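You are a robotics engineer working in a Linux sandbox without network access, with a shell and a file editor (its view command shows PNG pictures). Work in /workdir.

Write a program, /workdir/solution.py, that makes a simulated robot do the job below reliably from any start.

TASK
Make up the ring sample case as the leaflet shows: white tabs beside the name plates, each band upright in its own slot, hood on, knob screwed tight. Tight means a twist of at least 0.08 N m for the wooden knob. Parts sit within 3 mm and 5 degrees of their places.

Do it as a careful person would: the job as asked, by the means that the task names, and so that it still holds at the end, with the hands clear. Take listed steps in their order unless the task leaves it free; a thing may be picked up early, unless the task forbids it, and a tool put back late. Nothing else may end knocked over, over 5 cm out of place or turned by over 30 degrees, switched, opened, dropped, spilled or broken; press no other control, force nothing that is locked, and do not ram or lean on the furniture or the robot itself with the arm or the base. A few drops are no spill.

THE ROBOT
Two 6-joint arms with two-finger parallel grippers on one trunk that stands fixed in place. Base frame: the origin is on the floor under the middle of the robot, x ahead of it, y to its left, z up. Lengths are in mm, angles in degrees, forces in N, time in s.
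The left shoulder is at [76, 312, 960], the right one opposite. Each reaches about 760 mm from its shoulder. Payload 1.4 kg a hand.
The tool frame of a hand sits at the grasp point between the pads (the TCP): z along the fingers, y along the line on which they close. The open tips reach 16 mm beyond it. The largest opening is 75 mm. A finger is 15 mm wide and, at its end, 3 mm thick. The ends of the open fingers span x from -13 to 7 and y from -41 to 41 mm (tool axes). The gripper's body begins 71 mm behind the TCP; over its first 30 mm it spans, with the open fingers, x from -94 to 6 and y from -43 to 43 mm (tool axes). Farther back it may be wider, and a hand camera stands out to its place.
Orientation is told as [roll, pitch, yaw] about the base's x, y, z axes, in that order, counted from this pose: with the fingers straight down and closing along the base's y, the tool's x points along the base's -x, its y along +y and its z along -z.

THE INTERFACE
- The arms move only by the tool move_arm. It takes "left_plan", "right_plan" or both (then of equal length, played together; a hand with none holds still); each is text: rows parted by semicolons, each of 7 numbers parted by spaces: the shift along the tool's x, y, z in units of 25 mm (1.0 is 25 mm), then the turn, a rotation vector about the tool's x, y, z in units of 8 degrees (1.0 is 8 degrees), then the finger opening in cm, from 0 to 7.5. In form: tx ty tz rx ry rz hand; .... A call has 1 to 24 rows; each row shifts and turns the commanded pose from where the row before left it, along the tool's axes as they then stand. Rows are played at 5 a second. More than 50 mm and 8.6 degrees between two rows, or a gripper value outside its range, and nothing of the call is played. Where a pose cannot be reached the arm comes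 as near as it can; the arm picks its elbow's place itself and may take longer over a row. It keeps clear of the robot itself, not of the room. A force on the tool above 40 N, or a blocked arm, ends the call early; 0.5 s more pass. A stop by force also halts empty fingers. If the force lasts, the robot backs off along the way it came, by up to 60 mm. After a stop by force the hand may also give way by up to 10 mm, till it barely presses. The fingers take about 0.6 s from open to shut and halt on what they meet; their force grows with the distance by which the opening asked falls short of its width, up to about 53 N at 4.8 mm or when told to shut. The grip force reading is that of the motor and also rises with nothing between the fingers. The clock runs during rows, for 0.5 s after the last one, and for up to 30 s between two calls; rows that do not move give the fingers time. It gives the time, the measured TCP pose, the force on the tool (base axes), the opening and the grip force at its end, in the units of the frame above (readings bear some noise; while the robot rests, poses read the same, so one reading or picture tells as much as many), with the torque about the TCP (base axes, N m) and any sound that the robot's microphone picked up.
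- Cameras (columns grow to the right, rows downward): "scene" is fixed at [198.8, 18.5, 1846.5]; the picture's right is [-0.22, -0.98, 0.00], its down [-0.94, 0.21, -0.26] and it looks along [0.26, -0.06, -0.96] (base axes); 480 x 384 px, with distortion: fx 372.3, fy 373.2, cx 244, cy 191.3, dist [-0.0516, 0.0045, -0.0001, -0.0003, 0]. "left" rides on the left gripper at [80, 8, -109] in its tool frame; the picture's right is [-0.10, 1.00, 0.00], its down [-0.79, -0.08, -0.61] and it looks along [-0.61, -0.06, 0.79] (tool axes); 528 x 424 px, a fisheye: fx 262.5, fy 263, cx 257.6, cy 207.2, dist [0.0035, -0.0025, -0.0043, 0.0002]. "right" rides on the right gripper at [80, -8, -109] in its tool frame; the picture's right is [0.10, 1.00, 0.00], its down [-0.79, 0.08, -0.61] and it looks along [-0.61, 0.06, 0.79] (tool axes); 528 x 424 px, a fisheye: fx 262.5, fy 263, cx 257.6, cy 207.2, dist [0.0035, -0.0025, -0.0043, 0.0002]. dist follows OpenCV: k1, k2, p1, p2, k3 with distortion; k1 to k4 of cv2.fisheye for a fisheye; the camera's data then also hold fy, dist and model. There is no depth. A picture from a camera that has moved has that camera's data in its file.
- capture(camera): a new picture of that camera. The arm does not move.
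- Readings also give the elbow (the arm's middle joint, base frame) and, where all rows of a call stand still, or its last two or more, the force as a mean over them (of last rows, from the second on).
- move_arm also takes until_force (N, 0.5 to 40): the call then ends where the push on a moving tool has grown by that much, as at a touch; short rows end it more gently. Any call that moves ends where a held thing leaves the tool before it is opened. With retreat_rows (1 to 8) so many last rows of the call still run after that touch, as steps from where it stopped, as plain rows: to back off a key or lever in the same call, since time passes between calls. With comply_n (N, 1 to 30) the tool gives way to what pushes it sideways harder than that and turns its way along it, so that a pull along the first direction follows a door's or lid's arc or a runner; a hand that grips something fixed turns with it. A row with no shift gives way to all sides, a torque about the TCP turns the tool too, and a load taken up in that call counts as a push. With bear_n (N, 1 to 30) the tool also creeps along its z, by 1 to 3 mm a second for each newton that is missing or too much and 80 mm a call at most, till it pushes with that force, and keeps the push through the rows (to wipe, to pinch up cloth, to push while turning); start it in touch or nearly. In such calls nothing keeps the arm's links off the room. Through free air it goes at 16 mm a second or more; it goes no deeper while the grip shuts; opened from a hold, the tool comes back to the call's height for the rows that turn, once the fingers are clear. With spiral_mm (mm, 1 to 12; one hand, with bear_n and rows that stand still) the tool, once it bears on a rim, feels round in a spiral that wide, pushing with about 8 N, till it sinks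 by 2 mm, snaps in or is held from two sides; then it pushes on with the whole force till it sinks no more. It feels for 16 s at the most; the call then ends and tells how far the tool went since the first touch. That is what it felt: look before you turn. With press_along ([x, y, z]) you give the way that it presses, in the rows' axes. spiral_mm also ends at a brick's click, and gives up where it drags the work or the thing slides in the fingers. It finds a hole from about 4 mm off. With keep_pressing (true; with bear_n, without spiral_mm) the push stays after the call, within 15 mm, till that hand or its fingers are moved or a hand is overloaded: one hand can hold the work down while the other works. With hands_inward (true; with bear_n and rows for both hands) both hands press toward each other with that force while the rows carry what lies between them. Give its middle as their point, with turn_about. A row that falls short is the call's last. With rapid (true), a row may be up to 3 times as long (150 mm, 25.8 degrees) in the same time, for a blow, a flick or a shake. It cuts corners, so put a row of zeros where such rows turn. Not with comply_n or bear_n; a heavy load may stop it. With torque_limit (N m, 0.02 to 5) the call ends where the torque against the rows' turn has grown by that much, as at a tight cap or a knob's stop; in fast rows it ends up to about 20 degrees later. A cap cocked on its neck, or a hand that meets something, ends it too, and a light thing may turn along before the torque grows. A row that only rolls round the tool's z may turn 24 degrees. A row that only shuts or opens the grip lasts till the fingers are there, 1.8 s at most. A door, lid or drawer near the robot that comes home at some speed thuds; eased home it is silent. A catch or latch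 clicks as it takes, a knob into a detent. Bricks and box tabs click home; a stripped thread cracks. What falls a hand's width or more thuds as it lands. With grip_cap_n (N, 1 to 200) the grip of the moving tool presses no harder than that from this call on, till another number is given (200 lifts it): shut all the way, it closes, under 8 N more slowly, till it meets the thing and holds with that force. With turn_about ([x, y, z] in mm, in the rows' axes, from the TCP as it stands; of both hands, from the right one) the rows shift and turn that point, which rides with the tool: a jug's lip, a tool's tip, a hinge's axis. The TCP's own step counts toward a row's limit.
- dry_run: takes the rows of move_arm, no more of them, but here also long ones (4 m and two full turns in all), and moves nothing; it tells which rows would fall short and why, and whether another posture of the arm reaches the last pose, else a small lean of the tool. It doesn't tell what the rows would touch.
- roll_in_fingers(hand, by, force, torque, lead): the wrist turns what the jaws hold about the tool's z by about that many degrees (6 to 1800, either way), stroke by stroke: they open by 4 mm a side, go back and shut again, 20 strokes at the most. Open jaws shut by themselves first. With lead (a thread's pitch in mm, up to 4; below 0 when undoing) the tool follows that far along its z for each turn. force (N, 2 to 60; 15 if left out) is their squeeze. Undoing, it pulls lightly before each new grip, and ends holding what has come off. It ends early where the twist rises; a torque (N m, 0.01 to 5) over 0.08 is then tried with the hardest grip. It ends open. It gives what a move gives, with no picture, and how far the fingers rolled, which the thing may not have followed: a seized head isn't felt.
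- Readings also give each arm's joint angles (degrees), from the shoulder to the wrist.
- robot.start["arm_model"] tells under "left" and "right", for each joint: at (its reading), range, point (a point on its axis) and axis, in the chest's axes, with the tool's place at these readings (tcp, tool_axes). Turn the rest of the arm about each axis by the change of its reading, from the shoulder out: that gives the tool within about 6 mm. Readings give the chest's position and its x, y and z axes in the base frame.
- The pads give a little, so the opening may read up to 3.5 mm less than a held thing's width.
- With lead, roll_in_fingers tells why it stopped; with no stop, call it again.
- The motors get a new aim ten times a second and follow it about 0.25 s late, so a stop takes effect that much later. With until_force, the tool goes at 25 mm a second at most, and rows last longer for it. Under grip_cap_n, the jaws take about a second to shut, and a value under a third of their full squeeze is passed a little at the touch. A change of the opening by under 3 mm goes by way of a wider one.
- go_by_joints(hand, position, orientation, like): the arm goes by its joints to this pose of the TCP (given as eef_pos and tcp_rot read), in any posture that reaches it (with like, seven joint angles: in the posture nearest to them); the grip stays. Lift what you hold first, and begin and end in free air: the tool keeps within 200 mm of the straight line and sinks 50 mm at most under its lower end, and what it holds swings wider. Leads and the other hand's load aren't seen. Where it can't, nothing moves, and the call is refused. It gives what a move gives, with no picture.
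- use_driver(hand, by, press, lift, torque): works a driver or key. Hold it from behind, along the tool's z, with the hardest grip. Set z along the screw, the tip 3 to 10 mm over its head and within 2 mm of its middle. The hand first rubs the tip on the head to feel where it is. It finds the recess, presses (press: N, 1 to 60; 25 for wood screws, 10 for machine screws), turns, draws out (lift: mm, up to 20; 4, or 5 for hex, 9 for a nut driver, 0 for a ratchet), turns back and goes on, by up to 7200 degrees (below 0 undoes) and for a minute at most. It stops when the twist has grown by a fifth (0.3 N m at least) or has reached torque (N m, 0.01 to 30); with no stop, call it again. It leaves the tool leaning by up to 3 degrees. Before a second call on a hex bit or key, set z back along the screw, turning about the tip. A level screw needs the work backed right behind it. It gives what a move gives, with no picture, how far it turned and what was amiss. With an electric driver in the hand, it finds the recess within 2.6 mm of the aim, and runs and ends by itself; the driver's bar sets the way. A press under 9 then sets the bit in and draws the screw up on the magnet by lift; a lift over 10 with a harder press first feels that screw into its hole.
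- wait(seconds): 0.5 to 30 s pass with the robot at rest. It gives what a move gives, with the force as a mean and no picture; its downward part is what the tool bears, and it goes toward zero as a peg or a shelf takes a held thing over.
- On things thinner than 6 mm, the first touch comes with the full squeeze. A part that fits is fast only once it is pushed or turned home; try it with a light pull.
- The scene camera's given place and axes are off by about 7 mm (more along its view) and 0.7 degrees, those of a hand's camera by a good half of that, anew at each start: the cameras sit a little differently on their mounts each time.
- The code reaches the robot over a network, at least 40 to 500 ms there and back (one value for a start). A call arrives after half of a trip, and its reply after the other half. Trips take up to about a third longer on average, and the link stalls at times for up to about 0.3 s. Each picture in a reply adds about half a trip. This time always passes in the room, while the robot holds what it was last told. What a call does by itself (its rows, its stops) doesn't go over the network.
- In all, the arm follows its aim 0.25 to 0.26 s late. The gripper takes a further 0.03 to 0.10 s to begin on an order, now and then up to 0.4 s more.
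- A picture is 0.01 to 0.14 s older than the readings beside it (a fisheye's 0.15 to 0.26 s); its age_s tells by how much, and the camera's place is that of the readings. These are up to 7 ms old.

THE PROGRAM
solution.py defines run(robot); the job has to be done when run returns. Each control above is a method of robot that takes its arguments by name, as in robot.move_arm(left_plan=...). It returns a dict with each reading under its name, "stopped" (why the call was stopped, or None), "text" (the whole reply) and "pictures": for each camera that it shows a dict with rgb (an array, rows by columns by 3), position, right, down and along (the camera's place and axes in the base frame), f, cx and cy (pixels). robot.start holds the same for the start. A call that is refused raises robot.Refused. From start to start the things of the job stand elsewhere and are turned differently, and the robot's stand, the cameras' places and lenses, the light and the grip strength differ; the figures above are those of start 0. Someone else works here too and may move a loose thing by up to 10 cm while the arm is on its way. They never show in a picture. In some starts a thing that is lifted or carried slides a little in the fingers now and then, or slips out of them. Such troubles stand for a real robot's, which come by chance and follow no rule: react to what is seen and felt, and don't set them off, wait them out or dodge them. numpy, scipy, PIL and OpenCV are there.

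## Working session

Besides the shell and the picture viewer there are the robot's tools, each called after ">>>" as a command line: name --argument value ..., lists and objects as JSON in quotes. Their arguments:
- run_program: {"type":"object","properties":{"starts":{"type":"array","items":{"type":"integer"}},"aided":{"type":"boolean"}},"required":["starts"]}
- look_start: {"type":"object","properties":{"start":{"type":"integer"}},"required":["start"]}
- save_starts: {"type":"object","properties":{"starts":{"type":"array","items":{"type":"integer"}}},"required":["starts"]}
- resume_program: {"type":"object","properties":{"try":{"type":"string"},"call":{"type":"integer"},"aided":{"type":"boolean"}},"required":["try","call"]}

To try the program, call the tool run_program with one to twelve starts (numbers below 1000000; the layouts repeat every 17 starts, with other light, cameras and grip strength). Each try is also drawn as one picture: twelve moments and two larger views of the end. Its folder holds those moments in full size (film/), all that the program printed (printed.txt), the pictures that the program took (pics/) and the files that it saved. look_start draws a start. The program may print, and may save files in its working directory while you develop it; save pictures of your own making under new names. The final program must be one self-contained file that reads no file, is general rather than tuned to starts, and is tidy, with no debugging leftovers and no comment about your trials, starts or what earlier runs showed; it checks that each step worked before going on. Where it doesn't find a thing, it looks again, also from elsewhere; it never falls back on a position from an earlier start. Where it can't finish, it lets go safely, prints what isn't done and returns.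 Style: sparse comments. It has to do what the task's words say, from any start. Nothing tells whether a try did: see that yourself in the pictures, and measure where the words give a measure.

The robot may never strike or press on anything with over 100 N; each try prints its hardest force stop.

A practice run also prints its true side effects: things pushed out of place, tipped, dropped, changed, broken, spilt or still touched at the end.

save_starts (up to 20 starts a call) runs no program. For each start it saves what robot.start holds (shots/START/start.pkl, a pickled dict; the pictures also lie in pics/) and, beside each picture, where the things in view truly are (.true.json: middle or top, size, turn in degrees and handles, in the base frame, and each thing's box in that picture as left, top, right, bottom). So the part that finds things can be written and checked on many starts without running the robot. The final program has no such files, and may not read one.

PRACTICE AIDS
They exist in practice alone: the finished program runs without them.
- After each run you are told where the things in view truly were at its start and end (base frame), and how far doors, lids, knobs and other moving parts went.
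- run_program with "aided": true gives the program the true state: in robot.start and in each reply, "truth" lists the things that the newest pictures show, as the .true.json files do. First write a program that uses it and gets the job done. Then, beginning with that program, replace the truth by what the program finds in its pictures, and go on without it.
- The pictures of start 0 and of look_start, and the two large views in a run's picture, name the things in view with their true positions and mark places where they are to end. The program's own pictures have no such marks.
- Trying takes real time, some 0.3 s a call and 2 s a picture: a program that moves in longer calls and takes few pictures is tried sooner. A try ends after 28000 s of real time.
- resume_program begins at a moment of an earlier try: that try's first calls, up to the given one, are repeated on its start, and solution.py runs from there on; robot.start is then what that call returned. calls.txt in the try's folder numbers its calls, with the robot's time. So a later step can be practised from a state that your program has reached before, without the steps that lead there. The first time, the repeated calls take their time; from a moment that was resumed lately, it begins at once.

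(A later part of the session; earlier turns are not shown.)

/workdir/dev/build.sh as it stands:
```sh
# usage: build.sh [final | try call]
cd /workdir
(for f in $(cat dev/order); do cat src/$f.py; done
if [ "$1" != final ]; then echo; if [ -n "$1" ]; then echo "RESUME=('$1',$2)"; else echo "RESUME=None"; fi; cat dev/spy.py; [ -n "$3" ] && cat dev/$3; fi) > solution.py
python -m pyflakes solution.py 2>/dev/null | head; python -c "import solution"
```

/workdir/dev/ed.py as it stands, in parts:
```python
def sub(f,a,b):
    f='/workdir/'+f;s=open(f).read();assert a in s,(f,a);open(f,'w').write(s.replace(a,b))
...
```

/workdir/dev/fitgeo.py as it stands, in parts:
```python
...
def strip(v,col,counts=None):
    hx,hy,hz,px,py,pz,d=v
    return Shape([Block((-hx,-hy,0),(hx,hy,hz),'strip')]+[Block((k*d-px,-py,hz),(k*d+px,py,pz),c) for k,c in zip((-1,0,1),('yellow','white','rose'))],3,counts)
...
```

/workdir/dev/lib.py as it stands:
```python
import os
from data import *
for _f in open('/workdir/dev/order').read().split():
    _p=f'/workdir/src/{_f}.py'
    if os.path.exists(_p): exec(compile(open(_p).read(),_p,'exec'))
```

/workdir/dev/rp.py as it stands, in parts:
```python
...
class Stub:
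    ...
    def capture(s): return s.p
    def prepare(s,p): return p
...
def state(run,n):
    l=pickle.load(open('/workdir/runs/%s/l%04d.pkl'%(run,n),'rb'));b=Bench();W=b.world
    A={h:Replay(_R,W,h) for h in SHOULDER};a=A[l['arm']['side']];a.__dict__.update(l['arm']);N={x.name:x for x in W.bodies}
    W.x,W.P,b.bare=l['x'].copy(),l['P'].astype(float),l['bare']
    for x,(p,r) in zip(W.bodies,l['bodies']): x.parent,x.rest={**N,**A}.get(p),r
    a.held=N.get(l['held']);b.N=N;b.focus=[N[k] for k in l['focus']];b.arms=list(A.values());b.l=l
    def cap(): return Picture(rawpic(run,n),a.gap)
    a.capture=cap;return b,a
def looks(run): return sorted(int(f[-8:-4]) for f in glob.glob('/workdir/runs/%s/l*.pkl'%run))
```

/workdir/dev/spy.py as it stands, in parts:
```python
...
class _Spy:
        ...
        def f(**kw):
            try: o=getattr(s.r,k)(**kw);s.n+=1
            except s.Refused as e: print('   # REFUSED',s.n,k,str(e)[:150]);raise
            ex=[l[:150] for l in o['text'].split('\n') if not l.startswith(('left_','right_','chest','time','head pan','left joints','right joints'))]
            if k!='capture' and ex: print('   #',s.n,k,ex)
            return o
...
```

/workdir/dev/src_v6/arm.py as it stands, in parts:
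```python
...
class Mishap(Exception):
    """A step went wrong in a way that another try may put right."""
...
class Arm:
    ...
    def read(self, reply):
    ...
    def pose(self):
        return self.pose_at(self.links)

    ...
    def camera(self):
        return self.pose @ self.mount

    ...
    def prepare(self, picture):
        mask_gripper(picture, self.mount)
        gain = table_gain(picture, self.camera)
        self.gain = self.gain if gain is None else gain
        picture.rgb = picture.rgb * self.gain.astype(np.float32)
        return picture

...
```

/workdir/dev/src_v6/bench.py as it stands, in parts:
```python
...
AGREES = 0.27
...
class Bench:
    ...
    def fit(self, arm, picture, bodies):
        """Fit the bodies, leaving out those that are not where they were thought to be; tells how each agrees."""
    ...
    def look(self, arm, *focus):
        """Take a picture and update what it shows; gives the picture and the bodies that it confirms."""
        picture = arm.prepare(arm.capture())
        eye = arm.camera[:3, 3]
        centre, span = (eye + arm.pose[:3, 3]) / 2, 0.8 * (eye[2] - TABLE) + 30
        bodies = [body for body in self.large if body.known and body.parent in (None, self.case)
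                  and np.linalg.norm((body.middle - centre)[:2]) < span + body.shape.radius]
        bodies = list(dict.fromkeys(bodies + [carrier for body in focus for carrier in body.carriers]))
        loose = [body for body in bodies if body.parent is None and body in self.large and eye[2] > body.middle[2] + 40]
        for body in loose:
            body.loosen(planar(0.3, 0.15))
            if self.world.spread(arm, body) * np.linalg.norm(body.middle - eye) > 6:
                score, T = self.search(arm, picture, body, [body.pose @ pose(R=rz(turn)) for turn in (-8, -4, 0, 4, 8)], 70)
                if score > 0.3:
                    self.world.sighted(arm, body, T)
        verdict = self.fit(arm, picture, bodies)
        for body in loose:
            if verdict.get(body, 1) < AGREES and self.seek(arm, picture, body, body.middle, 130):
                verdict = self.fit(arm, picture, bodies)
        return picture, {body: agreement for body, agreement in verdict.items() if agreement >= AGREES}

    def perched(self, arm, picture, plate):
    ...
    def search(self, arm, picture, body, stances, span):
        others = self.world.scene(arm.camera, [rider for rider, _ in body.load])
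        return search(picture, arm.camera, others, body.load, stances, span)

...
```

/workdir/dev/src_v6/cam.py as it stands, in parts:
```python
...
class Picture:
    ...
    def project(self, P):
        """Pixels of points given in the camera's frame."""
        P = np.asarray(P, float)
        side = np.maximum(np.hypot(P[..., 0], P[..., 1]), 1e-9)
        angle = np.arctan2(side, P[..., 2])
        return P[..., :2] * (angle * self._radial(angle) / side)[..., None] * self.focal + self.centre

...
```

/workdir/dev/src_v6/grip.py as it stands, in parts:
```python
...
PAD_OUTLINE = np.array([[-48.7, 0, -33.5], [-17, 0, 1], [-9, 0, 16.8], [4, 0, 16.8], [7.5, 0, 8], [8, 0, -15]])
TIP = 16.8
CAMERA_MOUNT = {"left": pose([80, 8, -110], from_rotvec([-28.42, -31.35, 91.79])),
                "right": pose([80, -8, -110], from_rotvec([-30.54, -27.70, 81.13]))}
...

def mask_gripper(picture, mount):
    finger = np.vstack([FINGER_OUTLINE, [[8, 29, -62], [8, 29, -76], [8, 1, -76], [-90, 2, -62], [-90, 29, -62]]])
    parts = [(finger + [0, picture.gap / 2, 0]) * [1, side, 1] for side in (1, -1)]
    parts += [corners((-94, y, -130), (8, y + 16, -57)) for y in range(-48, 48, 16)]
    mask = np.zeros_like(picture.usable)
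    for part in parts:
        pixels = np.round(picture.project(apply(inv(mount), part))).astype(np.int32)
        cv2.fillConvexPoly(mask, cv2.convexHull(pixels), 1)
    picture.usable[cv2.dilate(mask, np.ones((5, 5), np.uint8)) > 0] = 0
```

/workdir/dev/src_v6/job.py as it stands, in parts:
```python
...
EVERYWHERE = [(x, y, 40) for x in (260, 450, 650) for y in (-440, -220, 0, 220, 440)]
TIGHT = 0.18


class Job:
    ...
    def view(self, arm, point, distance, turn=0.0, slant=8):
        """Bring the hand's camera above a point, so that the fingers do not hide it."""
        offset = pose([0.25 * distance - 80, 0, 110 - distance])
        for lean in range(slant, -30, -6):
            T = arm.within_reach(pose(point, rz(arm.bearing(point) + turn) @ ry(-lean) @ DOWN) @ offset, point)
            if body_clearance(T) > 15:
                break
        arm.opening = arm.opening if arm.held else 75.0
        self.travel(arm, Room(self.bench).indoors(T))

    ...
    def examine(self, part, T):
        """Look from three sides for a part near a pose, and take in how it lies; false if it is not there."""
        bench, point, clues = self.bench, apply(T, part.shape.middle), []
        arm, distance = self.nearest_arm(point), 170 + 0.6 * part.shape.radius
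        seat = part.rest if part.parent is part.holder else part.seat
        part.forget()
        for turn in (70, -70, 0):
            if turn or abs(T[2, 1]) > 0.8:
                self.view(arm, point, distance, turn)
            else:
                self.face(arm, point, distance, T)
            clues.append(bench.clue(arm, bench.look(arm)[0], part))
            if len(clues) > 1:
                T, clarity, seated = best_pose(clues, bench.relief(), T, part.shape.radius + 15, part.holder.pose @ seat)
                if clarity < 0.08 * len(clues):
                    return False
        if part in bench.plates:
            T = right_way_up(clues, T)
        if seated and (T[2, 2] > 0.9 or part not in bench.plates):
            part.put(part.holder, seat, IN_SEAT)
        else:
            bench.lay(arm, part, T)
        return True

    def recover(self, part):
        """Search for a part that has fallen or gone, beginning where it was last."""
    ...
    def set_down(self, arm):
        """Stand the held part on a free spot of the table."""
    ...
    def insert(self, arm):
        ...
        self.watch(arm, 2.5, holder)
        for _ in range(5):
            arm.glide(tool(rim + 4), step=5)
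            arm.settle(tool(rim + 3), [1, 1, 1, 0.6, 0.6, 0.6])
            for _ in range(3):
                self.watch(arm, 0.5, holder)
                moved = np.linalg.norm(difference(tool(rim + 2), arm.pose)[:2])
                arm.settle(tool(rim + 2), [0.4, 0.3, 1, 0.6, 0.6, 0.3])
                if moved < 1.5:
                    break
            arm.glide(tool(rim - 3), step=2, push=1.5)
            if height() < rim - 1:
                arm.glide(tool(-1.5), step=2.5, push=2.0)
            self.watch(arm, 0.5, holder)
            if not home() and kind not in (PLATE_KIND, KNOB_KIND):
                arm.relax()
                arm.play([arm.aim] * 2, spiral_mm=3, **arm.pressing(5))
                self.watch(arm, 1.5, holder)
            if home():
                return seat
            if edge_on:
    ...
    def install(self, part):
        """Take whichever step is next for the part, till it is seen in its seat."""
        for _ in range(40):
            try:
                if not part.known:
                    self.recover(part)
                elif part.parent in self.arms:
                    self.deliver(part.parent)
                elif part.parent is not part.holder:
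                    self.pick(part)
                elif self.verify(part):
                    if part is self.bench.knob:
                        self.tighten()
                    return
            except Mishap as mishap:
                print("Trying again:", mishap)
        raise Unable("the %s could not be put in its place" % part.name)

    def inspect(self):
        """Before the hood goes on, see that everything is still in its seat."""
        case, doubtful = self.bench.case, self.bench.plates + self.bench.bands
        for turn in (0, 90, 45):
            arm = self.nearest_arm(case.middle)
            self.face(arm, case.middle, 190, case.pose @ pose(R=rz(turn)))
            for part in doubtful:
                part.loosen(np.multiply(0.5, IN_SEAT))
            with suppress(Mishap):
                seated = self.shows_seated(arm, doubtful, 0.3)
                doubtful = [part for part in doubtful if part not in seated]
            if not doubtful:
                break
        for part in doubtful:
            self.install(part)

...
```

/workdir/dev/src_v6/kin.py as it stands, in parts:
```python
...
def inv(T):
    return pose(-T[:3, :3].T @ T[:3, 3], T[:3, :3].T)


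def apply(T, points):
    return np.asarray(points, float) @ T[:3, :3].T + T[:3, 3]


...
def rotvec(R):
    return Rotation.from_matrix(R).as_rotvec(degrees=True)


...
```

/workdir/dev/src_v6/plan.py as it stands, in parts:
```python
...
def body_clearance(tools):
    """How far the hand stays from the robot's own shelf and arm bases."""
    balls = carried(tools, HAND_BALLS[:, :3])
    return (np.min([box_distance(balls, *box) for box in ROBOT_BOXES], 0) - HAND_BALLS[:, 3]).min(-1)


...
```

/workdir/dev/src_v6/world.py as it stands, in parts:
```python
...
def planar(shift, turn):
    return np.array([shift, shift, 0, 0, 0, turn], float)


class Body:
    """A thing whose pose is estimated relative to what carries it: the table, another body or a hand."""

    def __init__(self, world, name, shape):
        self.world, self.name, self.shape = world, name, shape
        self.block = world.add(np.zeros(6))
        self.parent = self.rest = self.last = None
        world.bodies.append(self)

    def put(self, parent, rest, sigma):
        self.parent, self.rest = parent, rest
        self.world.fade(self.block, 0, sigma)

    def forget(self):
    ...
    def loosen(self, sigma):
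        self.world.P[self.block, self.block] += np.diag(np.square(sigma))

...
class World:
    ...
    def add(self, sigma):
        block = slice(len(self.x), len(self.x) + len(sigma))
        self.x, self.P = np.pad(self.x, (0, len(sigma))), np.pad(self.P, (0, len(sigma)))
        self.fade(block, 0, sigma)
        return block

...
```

View /workdir/dev/a.png

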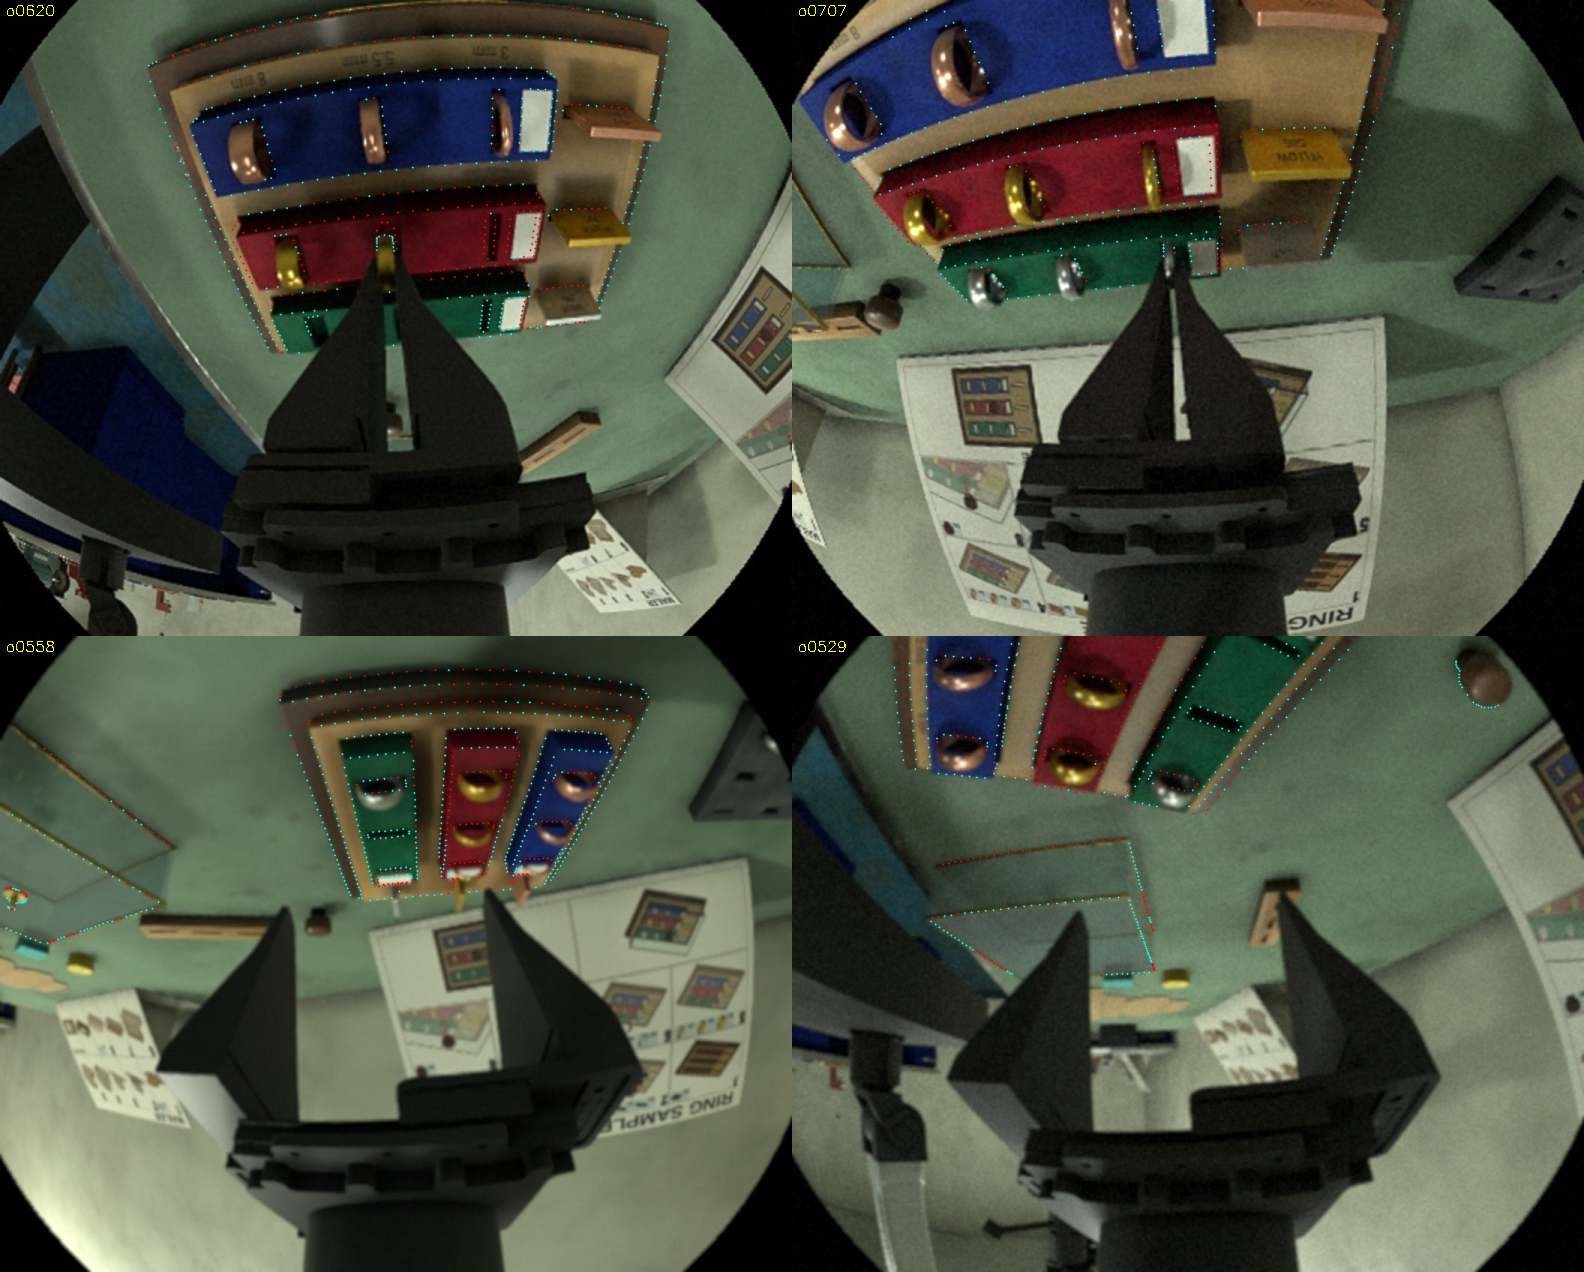

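```bash
cd /workdir/dev; cat > w29.py <<'E'
from rp import *
ims=[]
for run,n in [('041_start172',589),('041_start172',586),('041_start172',582),('041_start172',607),('041_start172',595),('041_start172',698)]:
    b,a=state(run,n);p=a.prepare(a.capture());im=np.clip(p.rgb*1.6,0,255).astype(np.uint8).copy()
    for (x,z),c in (((162,847),(255,0,0)),((162,800),(255,255,0)),((180,847),(0,255,255))):
        P=apply(inv(a.camera),np.linspace([x,-400,z],[x,400,z],80));P=P[P[:,2]>0]
        for u in p.project(P): cv2.circle(im,(int(u[0]),int(u[1])),1,c,-1)
    print(n,a.camera[:3,3]);ims.append(im)
cv2.imwrite('a.png',np.vstack([np.hstack(ims[:3]),np.hstack(ims[3:])])[:,:,::-1])
E
OMP_NUM_THREADS=1 python w29.py; sed -n 1,400p ../src/shapes.py
```

```text
589 [110.4 -29.8 898.6]
586 [314.   14.  951.6]
582 [177.4 -49.  950.1]
607 [ 80.   -4.3 925. ]
595 [106.5 -11.9 937.9]
698 [ 226.7 -301.7  960.7]


# ------------------------------------------------------- colours and shapes
# Colours hold for pictures that are balanced on the table's colour.

TABLE = 740.0
COLOURS = {"table": (100, 122, 96), "deck": (180, 150, 94), "walnut": (76, 62, 43), "slot": (56, 44, 26),
           "green": (24, 85, 53), "red": (110, 25, 33), "blue": (24, 38, 95), "tab": (205, 205, 182),
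           "hollow": (8, 10, 10), "rack": (55, 59, 55), "strip": (128, 99, 58), "rose": (195, 130, 95),
           "yellow": (165, 132, 38), "white": (160, 163, 150), "knob": (80, 63, 45), "brass": (165, 136, 52)}
PAINT = {name: k for k, name in enumerate([*COLOURS, "glass"])}
VEILED = PAINT["glass"]
PALETTE = np.array([*COLOURS.values(), *([66, 77, 71] + 0.385 * np.array(list(COLOURS.values())))])
SHINY = [PAINT[metal] for metal in ("rose", "yellow", "white")]
SIDE_SHADE = 0.55
HAZE, THROUGH_GLASS = np.array([66.0, 74, 68]), 0.12


def tint(rgb):
    return (rgb - rgb.mean(-1, keepdims=True)) / (rgb.sum(-1, keepdims=True) + 20)


class Block:
    """A box with pockets (x0, x1, y0, y1, floor height, floor colour, wall colour) in its top."""

    def __init__(self, lo, hi, colour, pockets=()):
        self.lo, self.hi = np.array(lo, float), np.array(hi, float)
        self.colour, self.pockets = colour, pockets
        self.vertices = corners(lo, hi)
        self.lattice = np.stack(np.meshgrid(*np.linspace(lo, hi, 6).T), -1).reshape(-1, 3)

        def loop(x0, x1, y0, y1, z):
            c = [(x0, y0, z), (x1, y0, z), (x1, y1, z), (x0, y1, z)]
            return [(c[k], c[(k + 1) % 4]) for k in range(4)]

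        top, foot = (loop(lo[0], hi[0], lo[1], hi[1], z) for z in (hi[2], lo[2]))
        rims = [s for pocket in pockets for s in loop(*pocket[:4], hi[2])]
        segments = np.array(top + rims + foot + [(a[0], b[0]) for a, b in zip(top, foot)], float)
        counts = [max(1, round(np.linalg.norm(b - a) ** 0.7 / 1.3) - 1) for a, b in segments]
        t = np.concatenate([(np.arange(n) + 1) / (n + 1) for n in counts])
        index = np.repeat(np.arange(len(segments)), counts)
        tangents = (segments[:, 1] - segments[:, 0])[index]
        self._edges = segments[index, 0] + t[:, None] * tangents, tangents, index

    def edges(self, eye):
        """Points on the edges, their directions and the number of the edge that each lies on."""
        return self._edges

    def cast(self, origin, rays):
        """Distance, colour index and shading of where each ray meets the block."""
        a, b = (self.lo - origin) / rays, (self.hi - origin) / rays
        enter = np.minimum(a, b)
        distance = enter.max(1)
        distance[(distance > np.maximum(a, b).min(1)) | (distance < 0)] = np.inf
        level = enter.argmax(1) == 2
        paint = np.full(len(rays), PAINT[self.colour])
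        on_top = np.flatnonzero(level & np.isfinite(distance) & (rays[:, 2] < 0))
        x, y = (origin[:2] + distance[on_top, None] * rays[on_top, :2]).T
        for x0, x1, y0, y1, floor, floor_colour, wall_colour in self.pockets:
            k = on_top[(x > x0) & (x < x1) & (y > y0) & (y < y1)]
            leave = np.maximum(([x0, y0, floor] - origin) / rays[k], ([x1, y1, self.hi[2]] - origin) / rays[k])
            distance[k], level[k] = leave.min(1), leave.argmin(1) == 2
            paint[k] = np.where(level[k], PAINT[floor_colour], PAINT[wall_colour])
        return distance, paint, np.where(level, 1.0, SIDE_SHADE)


class Round:
    """A convex turned solid, given by (radius, height) pairs."""

    def __init__(self, profile, colour, turned=np.eye(3)):
        angles = np.radians(np.arange(0, 360, 10))
        self.vertices = np.array([[r * np.cos(a), r * np.sin(a), z] for r, z in profile for a in angles]) @ turned.T
        self.colour, self.lo, self.hi = colour, self.vertices.min(0), self.vertices.max(0)
        self.hull, self.lattice = ConvexHull(self.vertices), self.vertices[::2]
        self.planes = np.unique(self.hull.equations.round(6), axis=0)

    def edges(self, eye):
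        front = self.hull.equations @ np.append(eye, 1) > 0
        face, k = np.nonzero(front[:, None] & ~front[self.hull.neighbors])
        a, b = (self.vertices[self.hull.simplices[face, (k + j) % 3]] for j in (1, 2))
        return (a + b) / 2, b - a, (a + b > self.lo + self.hi) @ [1, 2, 4]

    def cast(self, origin, rays):
        rate = rays @ self.planes[:, :3].T
        t = -(self.planes @ np.append(origin, 1)) / rate
        distance = np.where(rate < 0, t, 0).max(1)
        distance[distance > np.where(rate > 0, t, np.inf).min(1)] = np.inf
        return distance, np.full(len(rays), PAINT[self.colour]), np.full(len(rays), 0.85)


class Shape:
    def __init__(self, *solids, bore=0.0):
        self.solids, self.bore = solids, bore
        self.vertices = np.vstack([solid.vertices for solid in solids])
        self.lo, self.hi = self.vertices.min(0), self.vertices.max(0)
        self.middle, self.radius = (self.lo + self.hi) / 2, np.linalg.norm(self.hi - self.lo) / 2
        self.colour = solids[0].colour
        self.lattice = np.vstack([solid.lattice for solid in solids])


def cast(scene, rays, through_glass=True):
    """Distance, colour index and colour along rays, for (shape, pose in the camera's frame) pairs."""
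    distance, pane = np.full((2, len(rays)), np.inf)
    paint, shade = np.zeros(len(rays), int), np.ones(len(rays))
    for shape, T in scene:
        middle = apply(T, shape.middle)
        near = np.flatnonzero(middle @ middle - (rays @ middle) ** 2 < shape.radius ** 2)
        if not len(near):
            continue
        origin, local = inv(T)[:3, 3], rays[near] @ T[:3, :3] + 1e-12
        for solid in shape.solids:
            if solid.colour != "glass":
                d, p, s = solid.cast(origin, local)
                nearer = d < distance[near]
                k = near[nearer]
                distance[k], paint[k], shade[k] = d[nearer], p[nearer], s[nearer]
            elif not through_glass:
                pane[near] = solid.cast(origin, local)[0]
    k = pane < distance
    distance[k], paint[k], shade[k] = pane[k], paint[k] + VEILED, 1
    return distance, paint, PALETTE[paint] * shade[:, None]


def table_gain(picture, camera):
    """The factors on the picture's channels that give the table its standard colour, if it shows."""
    x, y = np.meshgrid(np.arange(200, 720, 8.0), np.arange(-480, 560, 8.0))
    pixels = picture.project(apply(inv(camera), np.stack([x, y, 0 * x + TABLE], -1).reshape(-1, 3)))
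    colours = picture.sample(pixels[picture.sees(pixels)])
    r, g, b = np.log(colours + 1).T
    like = (g - r > 0.04) & (g - r < 0.55) & (g - b > 0.02) & (g - b < 0.6) & (2 * g - r - b > 0.27) & (g > 3.4)
    if like.sum() < 30:
        return None
    colours = colours[like]
    return PALETTE[0] / np.median(colours[colours[:, 1] >= np.percentile(colours[:, 1], 35)], 0)


class Matches:
    """Edge points of one solid with the places where the picture may show each of them."""

    def __init__(self, picture, solid, T, scene, reach):
        points, tangents, segment = solid.edges(inv(T)[:3, 3])
        P = apply(T, points)
        pixels, normals, _ = edge_geometry(picture, P, tangents @ T[:3, :3].T)
        k = np.flatnonzero(picture.sees(pixels + 2 * normals) & picture.sees(pixels - 2 * normals))
        length = np.linalg.norm(P[k], axis=1)
        k = k[cast(scene, P[k] / length[:, None])[0] > length - 1.0]
        if solid.colour == "glass":
            eye = inv(T)[:3, 3]
            outer = (points[k] < solid.lo + 0.1) & (eye < solid.lo) | (points[k] > solid.hi - 0.1) & (eye > solid.hi)
            k = k[outer.any(1) & (tangents[k, 2] == 0)]
            self.offsets, self.quality = self._brass_lines(*picture.profiles(pixels[k], normals[k], reach + 1))
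            self.trust = np.ones(len(k))
        else:
            beside = pixels[k] + np.array([-2.4, -0.4, 0.4, 2.4])[:, None, None] * normals[k]
            _, paint, colour = cast(scene, picture.rays(beside.reshape(-1, 2)))
            paint, colour = paint.reshape(4, len(k)), colour.reshape(4, len(k), 3)
            step = colour[2] - colour[1]
            size = np.linalg.norm(step, axis=1)
            crowding = np.maximum(*(((colour[j + 1] - colour[j]) * step).sum(1) for j in (0, 2)))
            keep = (size > 30) & (crowding < 0.4 * size ** 2)
            k, paint, colour, beside = k[keep], paint[1:3, keep], colour[1:3, keep], beside[1:3, keep]
            crease = paint[0] == paint[1]
            plain = crease | (paint == PAINT["hollow"]).any(0)
            veiled = cast(scene, picture.rays(beside.reshape(-1, 2)), through_glass=False)[1].reshape(2, -1) >= VEILED
            self.offsets, self.quality = self._steps(*picture.profiles(pixels[k], normals[k], reach + 1), colour, plain, veiled)
            self.trust = np.where(crease, 0.4, 1.0)
        self.picture, self.points, self.normals, self.pixels = picture, points[k], normals[k], pixels[k]
        self.variance = 0.3 + 0.06 * np.bincount(segment[k])[segment[k]]

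    @staticmethod
    def _brass_lines(steps, profile):
        ridge = -4 * ndimage.gaussian_filter1d(profile[..., 0] - profile[..., 2], 1.8, axis=1, order=2, mode="nearest")
        offsets, height = peaks(steps, ridge, 3)
        return offsets, np.clip(height / 6, 0, 1) ** 2

    @staticmethod
    def _steps(steps, profile, colour, plain, veiled):
        """Edges like the expected step; where the tint should change, a shadow's edge does not count."""
        clear_turn = (np.linalg.norm(tint(colour[1]) - tint(colour[0]), axis=1) > 0.05) | (colour == PALETTE[0]).all(2).any(0)
        colour = np.where(veiled[..., None], HAZE + THROUGH_GLASS * colour, colour)
        step, turn = colour[1] - colour[0], tint(colour[1]) - tint(colour[0])
        size, turn_size = np.linalg.norm(step, axis=1)[:, None], np.linalg.norm(turn, axis=1)[:, None]
        change = slope(profile)
        strength = np.linalg.norm(change, axis=2)
        aligned = np.clip(2.5 * np.einsum("nsc,nc->ns", change, step / size) / (strength + 1e-6) - 0.7, 0, 1)
        tinted = np.einsum("nsc,nc->ns", slope(tint(profile), 2.4), turn / (turn_size ** 2 + 1e-9))
        tinted = np.clip(9 * tinted - 0.35, 0, 1)
        gate = np.where((clear_turn & ~plain)[:, None], tinted * (0.7 + 0.3 * aligned), aligned)
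        offsets, height = peaks(steps, strength, 6)
        gate = np.take_along_axis(gate, np.round(2 * (offsets - steps[0])).astype(int), 1)
        return offsets, gate * np.clip(height / (0.08 * size + np.where(veiled.all(0), 0.7, 3)[:, None]), 0, 1) ** 2

    def residuals(self, T, scale):
        """Pixel misses, their weights, the points in the camera's frame and the misses' gradients."""
        P = apply(T, self.points)
        across = (self.picture.project(P + 0.05 * np.eye(4, 3)[:, None]) - self.pixels) * self.normals
        across = across.sum(2)
        miss = self.offsets - across[3][:, None]
        weight = self.quality / (1 + (miss / scale) ** 2) ** 2
        best = np.arange(len(P)), weight.argmax(1)
        return miss[best], weight[best] * self.trust, P, (across[:3] - across[3]).T / 0.05
```

View /workdir/dev/a.png

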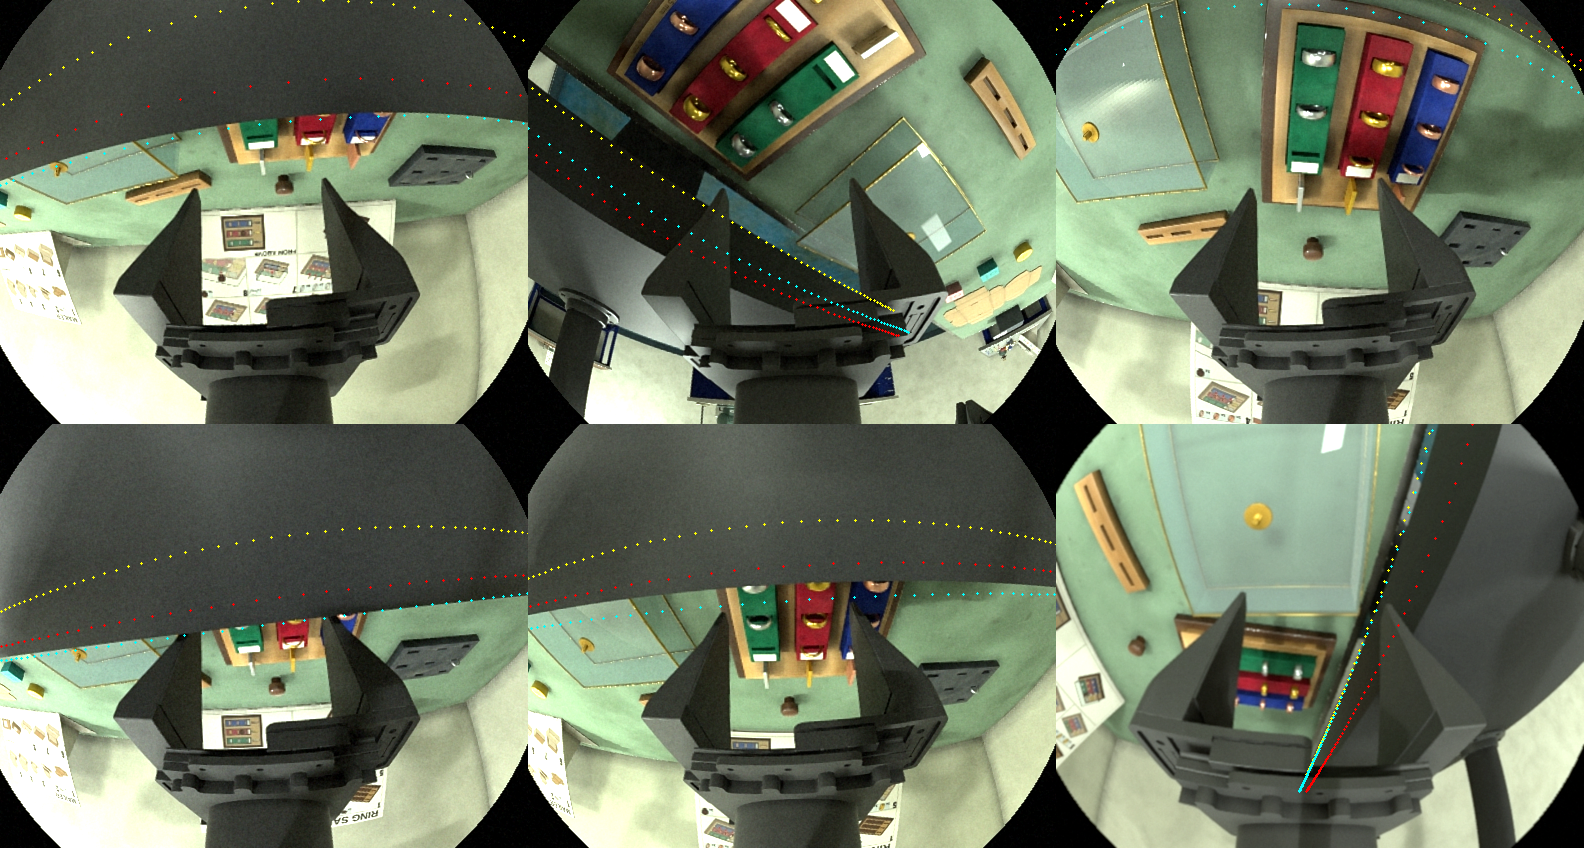

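```bash
cd /workdir/dev; cat > w30.py <<'E'
import re,glob,sys
for d in sorted(glob.glob('../runs/0[34][0-9]_*')):
    if d[8:11] not in sys.argv[1:]: continue
    try: L=open(d+'/out.txt').read().split('\n')
    except: continue
    cur='';out=[]
    for i,l in enumerate(L):
        if l.startswith('====='): cur=''.join(w[0] for w in l.split()[1:4] if w not in('gold','call'))
        if l.startswith('   pose 3') or l.startswith('   pose 2') and float(re.search(r'clarity (\S+)',l)[1])<.16:
            s=cur+':'+re.search(r'clarity (\S+)',l)[1]+('S' if 'SEAT' in l else '')
            if 'SEAT' not in l:
                r=[x for x in L[i+1:i+5] if x.strip().startswith('rel')]
                if r: s+=re.sub(' +',' ',r[0].strip()[3:])
            out.append(s)
    if out: print(d[8:],'; '.join(out[:12]))
E
python w30.py 034 040 041
```

```text
034_start153 gb:0.87; wr:0.55S; my:0.50S; ny:0.47S; k7:0.62S
034_start154 wp:0.35; wp:0.49 [ 5.1 0.5 6.9 -0. -0.4 6.8]; wp:0.29; wp:0.47S; h1:0.34; k1:0.59S
034_start155 wy:0.31S; nw:0.30S; wr:0.29S
034_start156 wr:0.48S; mr:0.45S; wy:0.47S; my:0.52S; ny:0.43S; nw:0.41S; k6:0.61S
034_start157 nr:0.45S; wy:0.49S; my:0.50S; ny:0.69; ny:0.44S; ww:0.52; ww:0.54S; mw:0.52 [-0.7 -1.1 1.2 -4.9 -0.1 2.8]; nr:0.43S; k8:0.61S
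034_start158 mw:0.40S; nr:0.39S; h5:0.36 [-0.2 -0.3 1.9 -0.4 -0.2 -0.1]; k6:0.00; k6:0.80; k6:0.74
034_start159 wr:0.57S; my:0.53S; ww:0.48S; mw:0.37S; nw:0.32S; nr:0.41S; h6:0.42
034_start160 mr:0.46S; nr:0.47S; nw:0.29S; k5:0.56S
034_start161 h4:0.42
034_start162 my:0.49S; ny:0.42S; ww:0.48S; mw:0.42S; k6:0.72; k6:0.85; k6:0.58S
034_start163 rb:0.79S; nw:0.33S; h6:0.41 [-0.2 1. 2. 0.2 -0.4 -0.1]; h6:0.42 [-1.2 0.8 1.1 -0.5 -0.2 0.2]
034_start164 ww:0.43S; mw:0.42S; k6:0.00; k6:0.63; k6:0.59S
040_start165 wr:0.52S; mr:0.49S; nr:0.42S; wy:0.55S; my:0.55S; ny:0.39S; ww:0.49S; mw:0.38S; h6:0.47
040_start166 gb:0.83; wr:0.56S; wy:0.52S; my:0.53S; ny:0.49S
040_start167 bb:0.60; mw:0.51 [ 0.3 -1. 0.9 -3.8 -2.8 2.1]; nw:0.37S
040_start169 yp:0.81S; wr:0.49S; mr:0.58 [ 2. 0.6 0.6 6.9 1.8 -0.4]; mr:0.59S; nr:0.52S; wy:0.53S; my:0.52S; mw:0.51 [-1.4 -0.2 -0.3 2.6 1.6 -1.8]; mw:0.46S; nw:0.36S; yp:0.68S
041_start170 gb:0.91; rb:0.92; wr:0.54S; my:0.49S; ny:0.47S
041_start172 gb:0.74; yp:0.78S; wy:0.30S; mw:0.22S; mw:0.23S; mw:0.24; mw:0.26S; mw:0.23S; mw:0.21S; mw:0.22; mw:0.19S; mw:0.33 [ 4.8 0.6 5.6 -0.2 -0.1 -12.5]
041_start173 bb:0.80 [-0.2 3.7 3.2 14.9 -0.8 -0.4]; yp:0.83S; wr:0.46S; mr:0.51S; wy:0.51S; my:0.52S; ny:0.44S; nw:0.36S
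041_start174 bb:0.84; nr:0.46S; my:0.51S; ny:0.74; ny:0.41S; ww:0.59; mw:0.42S; mw:0.47 [-1. -1.2 0.7 5.1 -2.5 8. ]
041_start176 nr:0.41S; wy:0.51S; mw:0.38S; nw:0.35S
041_start177 wr:0.52S; nr:0.48S; wy:0.53S; ny:0.45S; ww:0.40S; mw:0.40S; nw:0.29S; nw:0.28S
041_start178 h5:0.38 [-0.9 -0.4 3.9 -0.4 -2.4 -0.1]
041_start179 yp:0.83S; wr:0.50S; nr:0.44S; wy:0.50S; my:0.51S; ny:0.40S; ww:0.48S; mw:0.39S; nw:0.27S; nr:0.45S
041_start180 rp:0.51S; ny:0.39S; nw:0.32S; h7:0.47
041_start181 bb:0.94; wp:0.36; mw:0.42S
041_start186 yp:0.80S; wr:0.50S; mr:0.49S; nr:0.53S; wy:0.57S; my:0.53S; ny:0.49S; mw:0.50 [-1. -0. -0.2 2.7 -2.9 -2.8]; mw:0.45S; h8:0.47
```

```bash
cd /workdir/dev; cat > w31.py <<'E'
from rp import *
import re
for d in sorted(glob.glob('../runs/0[234][0-9]_*')):
    if d[8:11]<'026': continue
    try: L=open(d+'/out.txt').read().split('\n')
    except: continue
    for i,l in enumerate(L):
        if l.startswith('====='): cur=l[6:l.index(' call')] if ' call' in l else ''
        if l.startswith('   pose 3') and 'SEAT' not in l and ('band' in cur or 'plate' in cur or 'bar' in cur):
            nx=[x for x in L[i+1:i+12] if x.startswith(' look')]
            if not nx: continue
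            try: b,a=state(d[8:],int(nx[0].split()[1]))
            except Exception as e: continue
            p=b.N[cur]
            if not p.known or not p.holder.known: continue
            m=min((np.append(D[:3,3],rotvec(D[:3,:3])) for D in inv(p.goal)@p.pose@p.kind.twins),key=np.linalg.norm)
            if np.linalg.norm(m[:3])<14:
                r=[x for x in L[i+1:i+12] if x.strip().startswith('rel')]
                print(d[8:],nx[0].split()[1],cur.replace(' gold',''),m,re.sub(' +',' ',r[0]) if r else '')
E
OMP_NUM_THREADS=1 python w31.py | grep -v "041_start172 [12][0-9][0-9][0-9]"
```

```text
028_start88 912 medium rose band [ 0.1 -1.7 -0.5  3.7 -0.8  1.2]  rel [ 1.2 0.1 0.7 3.6 -0.9 2.2]
028_start90 159 white plate [-4.7 -0.8  4.4 12.  15.3 -2.3]  rel [-4.7 0.3 4.4 9.7 15.1 -0.1]
028_start91 103 red bar [ 4.5 -0.2  4.2 -0.5 -3.8  0.9]  rel [ 4.8 -0. 4.7 -0.2 -3.2 0.4]
028_start91 679 medium white band [-1.8  8.9  1.8 89.8  1.9  1.8]  rel [-2.8 8.8 1.1 89.8 2. 1.8]
028_start94 556 narrow yellow band [ 2.3  0.8 -0.5 -0.3  0.  -0.8]  rel [ 2.1 -0.3 -0.5 0.1 0. -0.1]
028_start97 546 medium white band [ 4.5 -7.9  1.9 89.5  1.2  1.1]  rel [ 3.5 -7.9 1.6 89.4 1.3 1.1]
028_start98 398 white plate [ 1.5 -0.2  8.   0.  -0.   8.6]  rel [ 1.3 -0.2 8.1 0. 0. 8.7]
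028_start98 851 white plate [ 0.8 -0.1  8.   0.  -0.  10.3]  rel [ 0.7 -0.1 8. 0. -0. 10.3]
030_start101 336 rose plate [-3.8  4.5  8.   0.  -0.  -0.5]  rel [-3.8 3.8 8.2 0.2 -0. -0.7]
030_start101 372 rose plate [-0.2  2.2  7.9 -8.3  2.  -4.1]  rel [-0.3 1. 8. -7.6 2. -3.4]
030_start107 100 red bar [ 0.9  3.3  4.  15.4  0.2  0.6]  rel [ 0.2 2.5 4.7 15.9 0.6 -0.9]
030_start109 363 wide rose band [ 1.9  7.9  3.4 89.6  1.5  1.8]  rel [ 1.5 8.2 4.1 89.6 1.4 1.7]
030_start111 763 medium white band [-0.8  0.3 -0.2 -8.2  1.3  0.9]  rel [-1.3 -0.7 -0.4 -7.5 1.3 0.6]
030_start113 75 green bar [-3.9 -0.   8.  -0.   0.   5.1]  rel [-4.1 -0.8 8.4 0.2 -0.2 4.5]
031_start110 334 narrow rose band [-3.3 -9.3  0.5 89.8  1.1  1. ]  rel [ -3.3 -9.5 1. -89.7 -1.2 0.9]
031_start110 660 white plate [-0.4 -2.5  8.   0.  -0.  18.6]  rel [-0.4 -2.4 8. -0. 0. 18.6]
031_start110 688 white plate [ 1.3 -4.6  8.1 -6.3 -1.4  6.1]  rel [-0.4 -3.1 7.3 -6. -2.9 5.6]
031_start110 793 medium white band [-1.8 -0.8  1.4 -4.1 -1.9 -1.8]  rel [-1.2 -0.8 1.1 -3.9 -1.9 -2. ]
031_start112 765 medium yellow band [ 5.8  8.1  2.2 89.4  1.7  1.6]  rel [ 5.5 7.6 2.2 89.4 1.6 1.5]
031_start116 332 rose plate [  3.2  -0.    4.3   1.4 -15.1  -5.8]  rel [ 2.9 0.3 4.2 1.2 -15. -5. ]
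031_start116 631 medium white band [ 1.8  1.   1.  -0.  -2.4 -1.4]  rel [ 2.6 0.9 0.4 0.2 -2.4 -0.5]
031_start117 292 yellow plate [  0.    0.   10.  -90.    0.9  -0.9]  rel [ -0.1 -0.7 9.9 -89.6 0.7 -0.6]
031_start130 167 white plate [ 4.2 -9.4  8.1 -0.   0.  -0.7]  rel [ 3.7 -9.7 8.3 0.7 -0.3 -0.2]
031_start130 206 white plate [ 0.1 -0.2  8.   0.   0.  -9.9]  rel [ 1.6 -0.3 7.3 1.3 1. -7.4]
033_start119 164 green bar [-3.2  0.4  4.1 -0.4  4.1  0.5]  rel [-2.9 0.5 4.2 0.8 4.3 0.2]
034_start154 473 white plate [ 6.  -0.2  8.   0.  -0.   8.3]  rel [ 5.1 0.5 6.9 -0. -0.4 6.8]
034_start157 683 medium white band [-1.  -0.6  1.4 -4.9 -0.2  2.6]  rel [-0.7 -1.1 1.2 -4.9 -0.1 2.8]
036_start164 243 yellow plate [-3.1 -1.2  4.4 -9.5 15.7  0.4]  rel [-3.1 -0.9 4.4 -9.5 15.7 0.3]
036_start164 311 rose plate [-4.1  1.8  4.1  5.2 15.4 -1.6]  rel [-3.9 1.8 4.2 4.4 15.6 -0.9]
040_start167 519 medium white band [ 0.9 -0.5  0.8 -4.1 -2.8  3.8]  rel [ 0.3 -1. 0.9 -3.8 -2.8 2.1]
040_start169 432 medium rose band [ 1.1 -0.9 -0.2  7.7  1.9 -2.2]  rel [ 2. 0.6 0.6 6.9 1.8 -0.4]
040_start169 745 medium white band [-1.6 -1.2 -0.4  4.8  1.7 -3.4]  rel [-1.4 -0.2 -0.3 2.6 1.6 -1.8]
041_start172 708 medium white band [  5.2   0.3   5.8  -0.2  -0.  -12.5]  rel [ 4.8 0.6 5.6 -0.2 -0.1 -12.5]
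041_start172 837 narrow white band [ 4.1  0.4  1.9 -0.2 -0.  -8. ]  rel [ 4.2 0.2 1.9 -0.2 -0. -8.1]
041_start172 875 narrow white band [  3.   -2.3   5.7  -0.2  -0.  -10.3]  rel [ 3. -2.4 5.7 -0.2 -0. -10.3]
041_start173 132 blue bar [ 1.9  0.7  8.  17.  -4.4 -3.8]  rel [-0.2 3.7 3.2 14.9 -0.8 -0.4]
041_start174 867 medium white band [-1.8 -0.5  1.   5.6 -2.6  9.7]  rel [-1. -1.2 0.7 5.1 -2.5 8. ]
041_start186 746 medium white band [-1.1 -1.2 -0.1  2.2 -3.  -1.1]  rel [-1. -0. -0.2 2.7 -2.9 -2.8]
```

```bash
cd /workdir/dev; diff -r ../src src_v6 && echo same; python - <<'E'
from ed import *
sub('src/grip.py','''def mask_gripper(picture, mount):''','''def past_shelf(eye, rays):
    """How far ahead of the robot's own shelf the downward rays from an eye pass."""
    return eye[0] + rays[..., 0] * max(eye[2] - SHELF_EDGE[2], 1) / np.maximum(-rays[..., 2], 0.01) - SHELF_EDGE[0]


def mask_shelf(picture, camera):
    if camera[0, 3] < SHELF_EDGE[0]:
        rays = picture.rays(np.indices(picture.usable.shape)[::-1].transpose(1, 2, 0)) @ camera[:3, :3].T
        picture.usable[past_shelf(camera[:3, 3], rays) < 0] = 0


def mask_gripper(picture, mount):''')
sub('src/grip.py','''TIP = 16.8
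''','''TIP, SHELF_EDGE = 16.8, (166, 0, 862)
''')
sub('src/arm.py','''        mask_gripper(picture, self.mount)
''','''        mask_gripper(picture, self.mount)
        mask_shelf(picture, self.camera)
''')
sub('src/job.py','''so that the fingers do not hide it."""''','''so that neither the fingers nor the robot's shelf hide it."""''')
sub('src/job.py','''            if body_clearance(T) > 15:
''','''            eye = apply(T, arm.mount[:3, 3])
            if body_clearance(T) > 15 and past_shelf(eye, point - eye) > 25:
''')
sub('src/job.py','''                if clarity < 0.08 * len(clues):
''','''                seated |= part in bench.bands and np.linalg.norm((T - part.goal)[:3, 3]) < 3
                if clarity < (0.06 if seated else 0.08) * len(clues):
''')
sub('src/world.py','''        self.block = world.add(np.zeros(6))
''','''        self.block, self.misses = world.add(np.zeros(6)), 0
''')
sub('src/bench.py','''        bodies = list(dict.fromkeys(bodies + [carrier for body in focus for carrier in body.carriers]))
''','''        wanted = [carrier for body in focus for carrier in body.carriers]
        bodies = list(dict.fromkeys(bodies + wanted))
        pocketed = [bar for bar in self.bars.values() if bar in wanted and bar.parent is self.case]
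        for bar in pocketed:
            bar.loosen(planar(0.5, 0.3))
''')
sub('src/bench.py','''                verdict = self.fit(arm, picture, bodies)
        return picture,''','''                verdict = self.fit(arm, picture, bodies)
        for bar in pocketed:
            if bar in verdict and verdict.get(self.case, 0) >= AGREES:
                astray = np.abs(apply(bar.local, bar.shape.vertices) - apply(bar.seat, bar.shape.vertices)).max() > 3.2
                bar.misses = bar.misses + 1 if astray or verdict[bar] < AGREES else 0
        return picture,''')
sub('src/job.py','''                if moved < 1.5:
                    break
''','''                if moved < 1.5:
                    break
            if holder.misses >= DOUBTED:
                raise Mishap("the %s does not look seated" % holder.name)
''')
sub('src/job.py','''                if not part.known:
                    self.recover(part)
                elif part.parent in self.arms:''','''                if part.holder.misses >= DOUBTED:
                    self.reseat(part.holder)
                elif not part.known:
                    self.recover(part)
                elif part.parent in self.arms:''')
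sub('src/job.py','''    def inspect(self):
        """Before the hood goes on, see that everything is still in its seat."""
        case, doubtful = self.bench.case, self.bench.plates + self.bench.bands
''','''    def reseat(self, bar):
        """Free the hands and see to a bar that may have left its pocket."""
        for arm in self.arms:
            if arm.held:
                self.set_down(arm)
        self.examine(bar, bar.pose)
        self.install(bar)
        bar.misses = 0

    def inspect(self):
        """Before the hood goes on, see that everything is still in its seat."""
        case, doubtful = self.bench.case, [*self.bench.bars.values(), *self.bench.plates, *self.bench.bands]
''')
sub('src/job.py','TIGHT = 0.18\n','TIGHT, DOUBTED = 0.18, 3\n')
E
cat > w32.py <<'E'
from rp import *
# sequential replay of the bars' blocks
run=sys.argv[1];lo,hi=int(sys.argv[2]),int(sys.argv[3]);X={};M={};out=[]
for n in looks(run):
    if not lo<=n<=hi: continue
    b,a=state(run,n)
    fb=[x for x in b.bars.values() if x.parent is b.case and any(x in f.carriers for f in b.focus)]
    if not fb: continue
    for x in b.bars.values():
        if x.parent is b.case and x.name in X: b.world.x[x.block]=X[x.name];x.misses=M[x.name]
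    V={};f=b.fit
    def g(*a): V.clear();V.update(f(*a));return dict(V)
    b.fit=g;b.look(a,*b.focus)
    for x in fb: X[x.name]=b.world.x[x.block].copy();M[x.name]=x.misses
    out.append((n,[(x.name[0],V.get(x,-1),x.misses,np.abs(apply(x.local,x.shape.vertices)-apply(x.seat,x.shape.vertices)).max()) for x in fb],V.get(b.focus[-1],-1)))
if len(sys.argv)>4:
    for n,r,v in out: print(n,' '.join('%s %.2f m%d d%.1f'%q for q in r),'| %.2f'%v,end=';  ')
A=np.array([q[1:] for _,r,_ in out for q in r]);print('\n',run,len(A),'agree pct',np.percentile(A[:,0],[0,5,25,50])*100,'misses',A[:,1].max(),'astray',A[:,2].max().round(1))
E
export OMP_NUM_THREADS=1; (python w32.py 041_start172 540 800 v &  python w32.py 041_start174 0 900; wait; python w32.py 041_start177 0 900 & python w32.py 041_start173 0 900; wait)
```

```text
same
542 g 0.70 m0 d1.2 | 0.53;  547 g 0.65 m0 d1.3 | 0.29;  550 g 0.61 m0 d1.4 | -1.00;  554 g 0.68 m0 d1.2 | 0.66;  567 g 0.63 m0 d1.1 | 0.58;  571 g 0.54 m0 d1.1 | 0.63;  575 g 0.56 m0 d1.1 | 0.27;  579 g 0.56 m0 d1.1 | 0.36;  633 g 0.59 m0 d1.1 | -1.00;  718 g 0.21 m1 d1.1 | 0.63;  728 g 0.24 m2 d1.1 | 0.69;  739 g 0.23 m3 d1.1 | 0.71;  743 g 0.27 m0 d1.2 | -1.00;  746 g 0.32 m0 d1.1 | -1.00;  757 g 0.29 m0 d1.2 | -1.00;  761 g 0.29 m0 d1.2 | -1.00;  765 g 0.30 m0 d1.2 | 0.82;  781 g 0.19 m1 d1.2 | 0.62;  784 g 0.11 m2 d1.2 | 0.62;  790 g 0.09 m3 d1.2 | 0.26;  794 g 0.12 m4 d1.2 | -1.00;  798 g 0.18 m5 d1.2 | 0.34;  
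 041_start172 22 agree pct [ 9.4 11.1 21.8 29.8] misses 5.0 astray 1.4

 041_start174 67 agree pct [17.8 32.2 59.5 65.5] misses 1.0 astray 2.0

 041_start173 51 agree pct [44.8 46.2 52.9 57.6] misses 0.0 astray 1.3

 041_start177 49 agree pct [26.  37.1 49.6 56.5] misses 1.0 astray 1.8
```

```bash
cd /workdir/dev; python - <<'E'
from ed import *
sub('src/world.py','''        self.block, self.misses = world.add(np.zeros(6)), 0
''','''        self.block = world.add(np.zeros(6))
''')
sub('src/world.py','''another body or a hand."""

''','''another body or a hand."""

    misses = 0

''')
E
sh build.sh 041_start172 765
```

```text
(no output)
```

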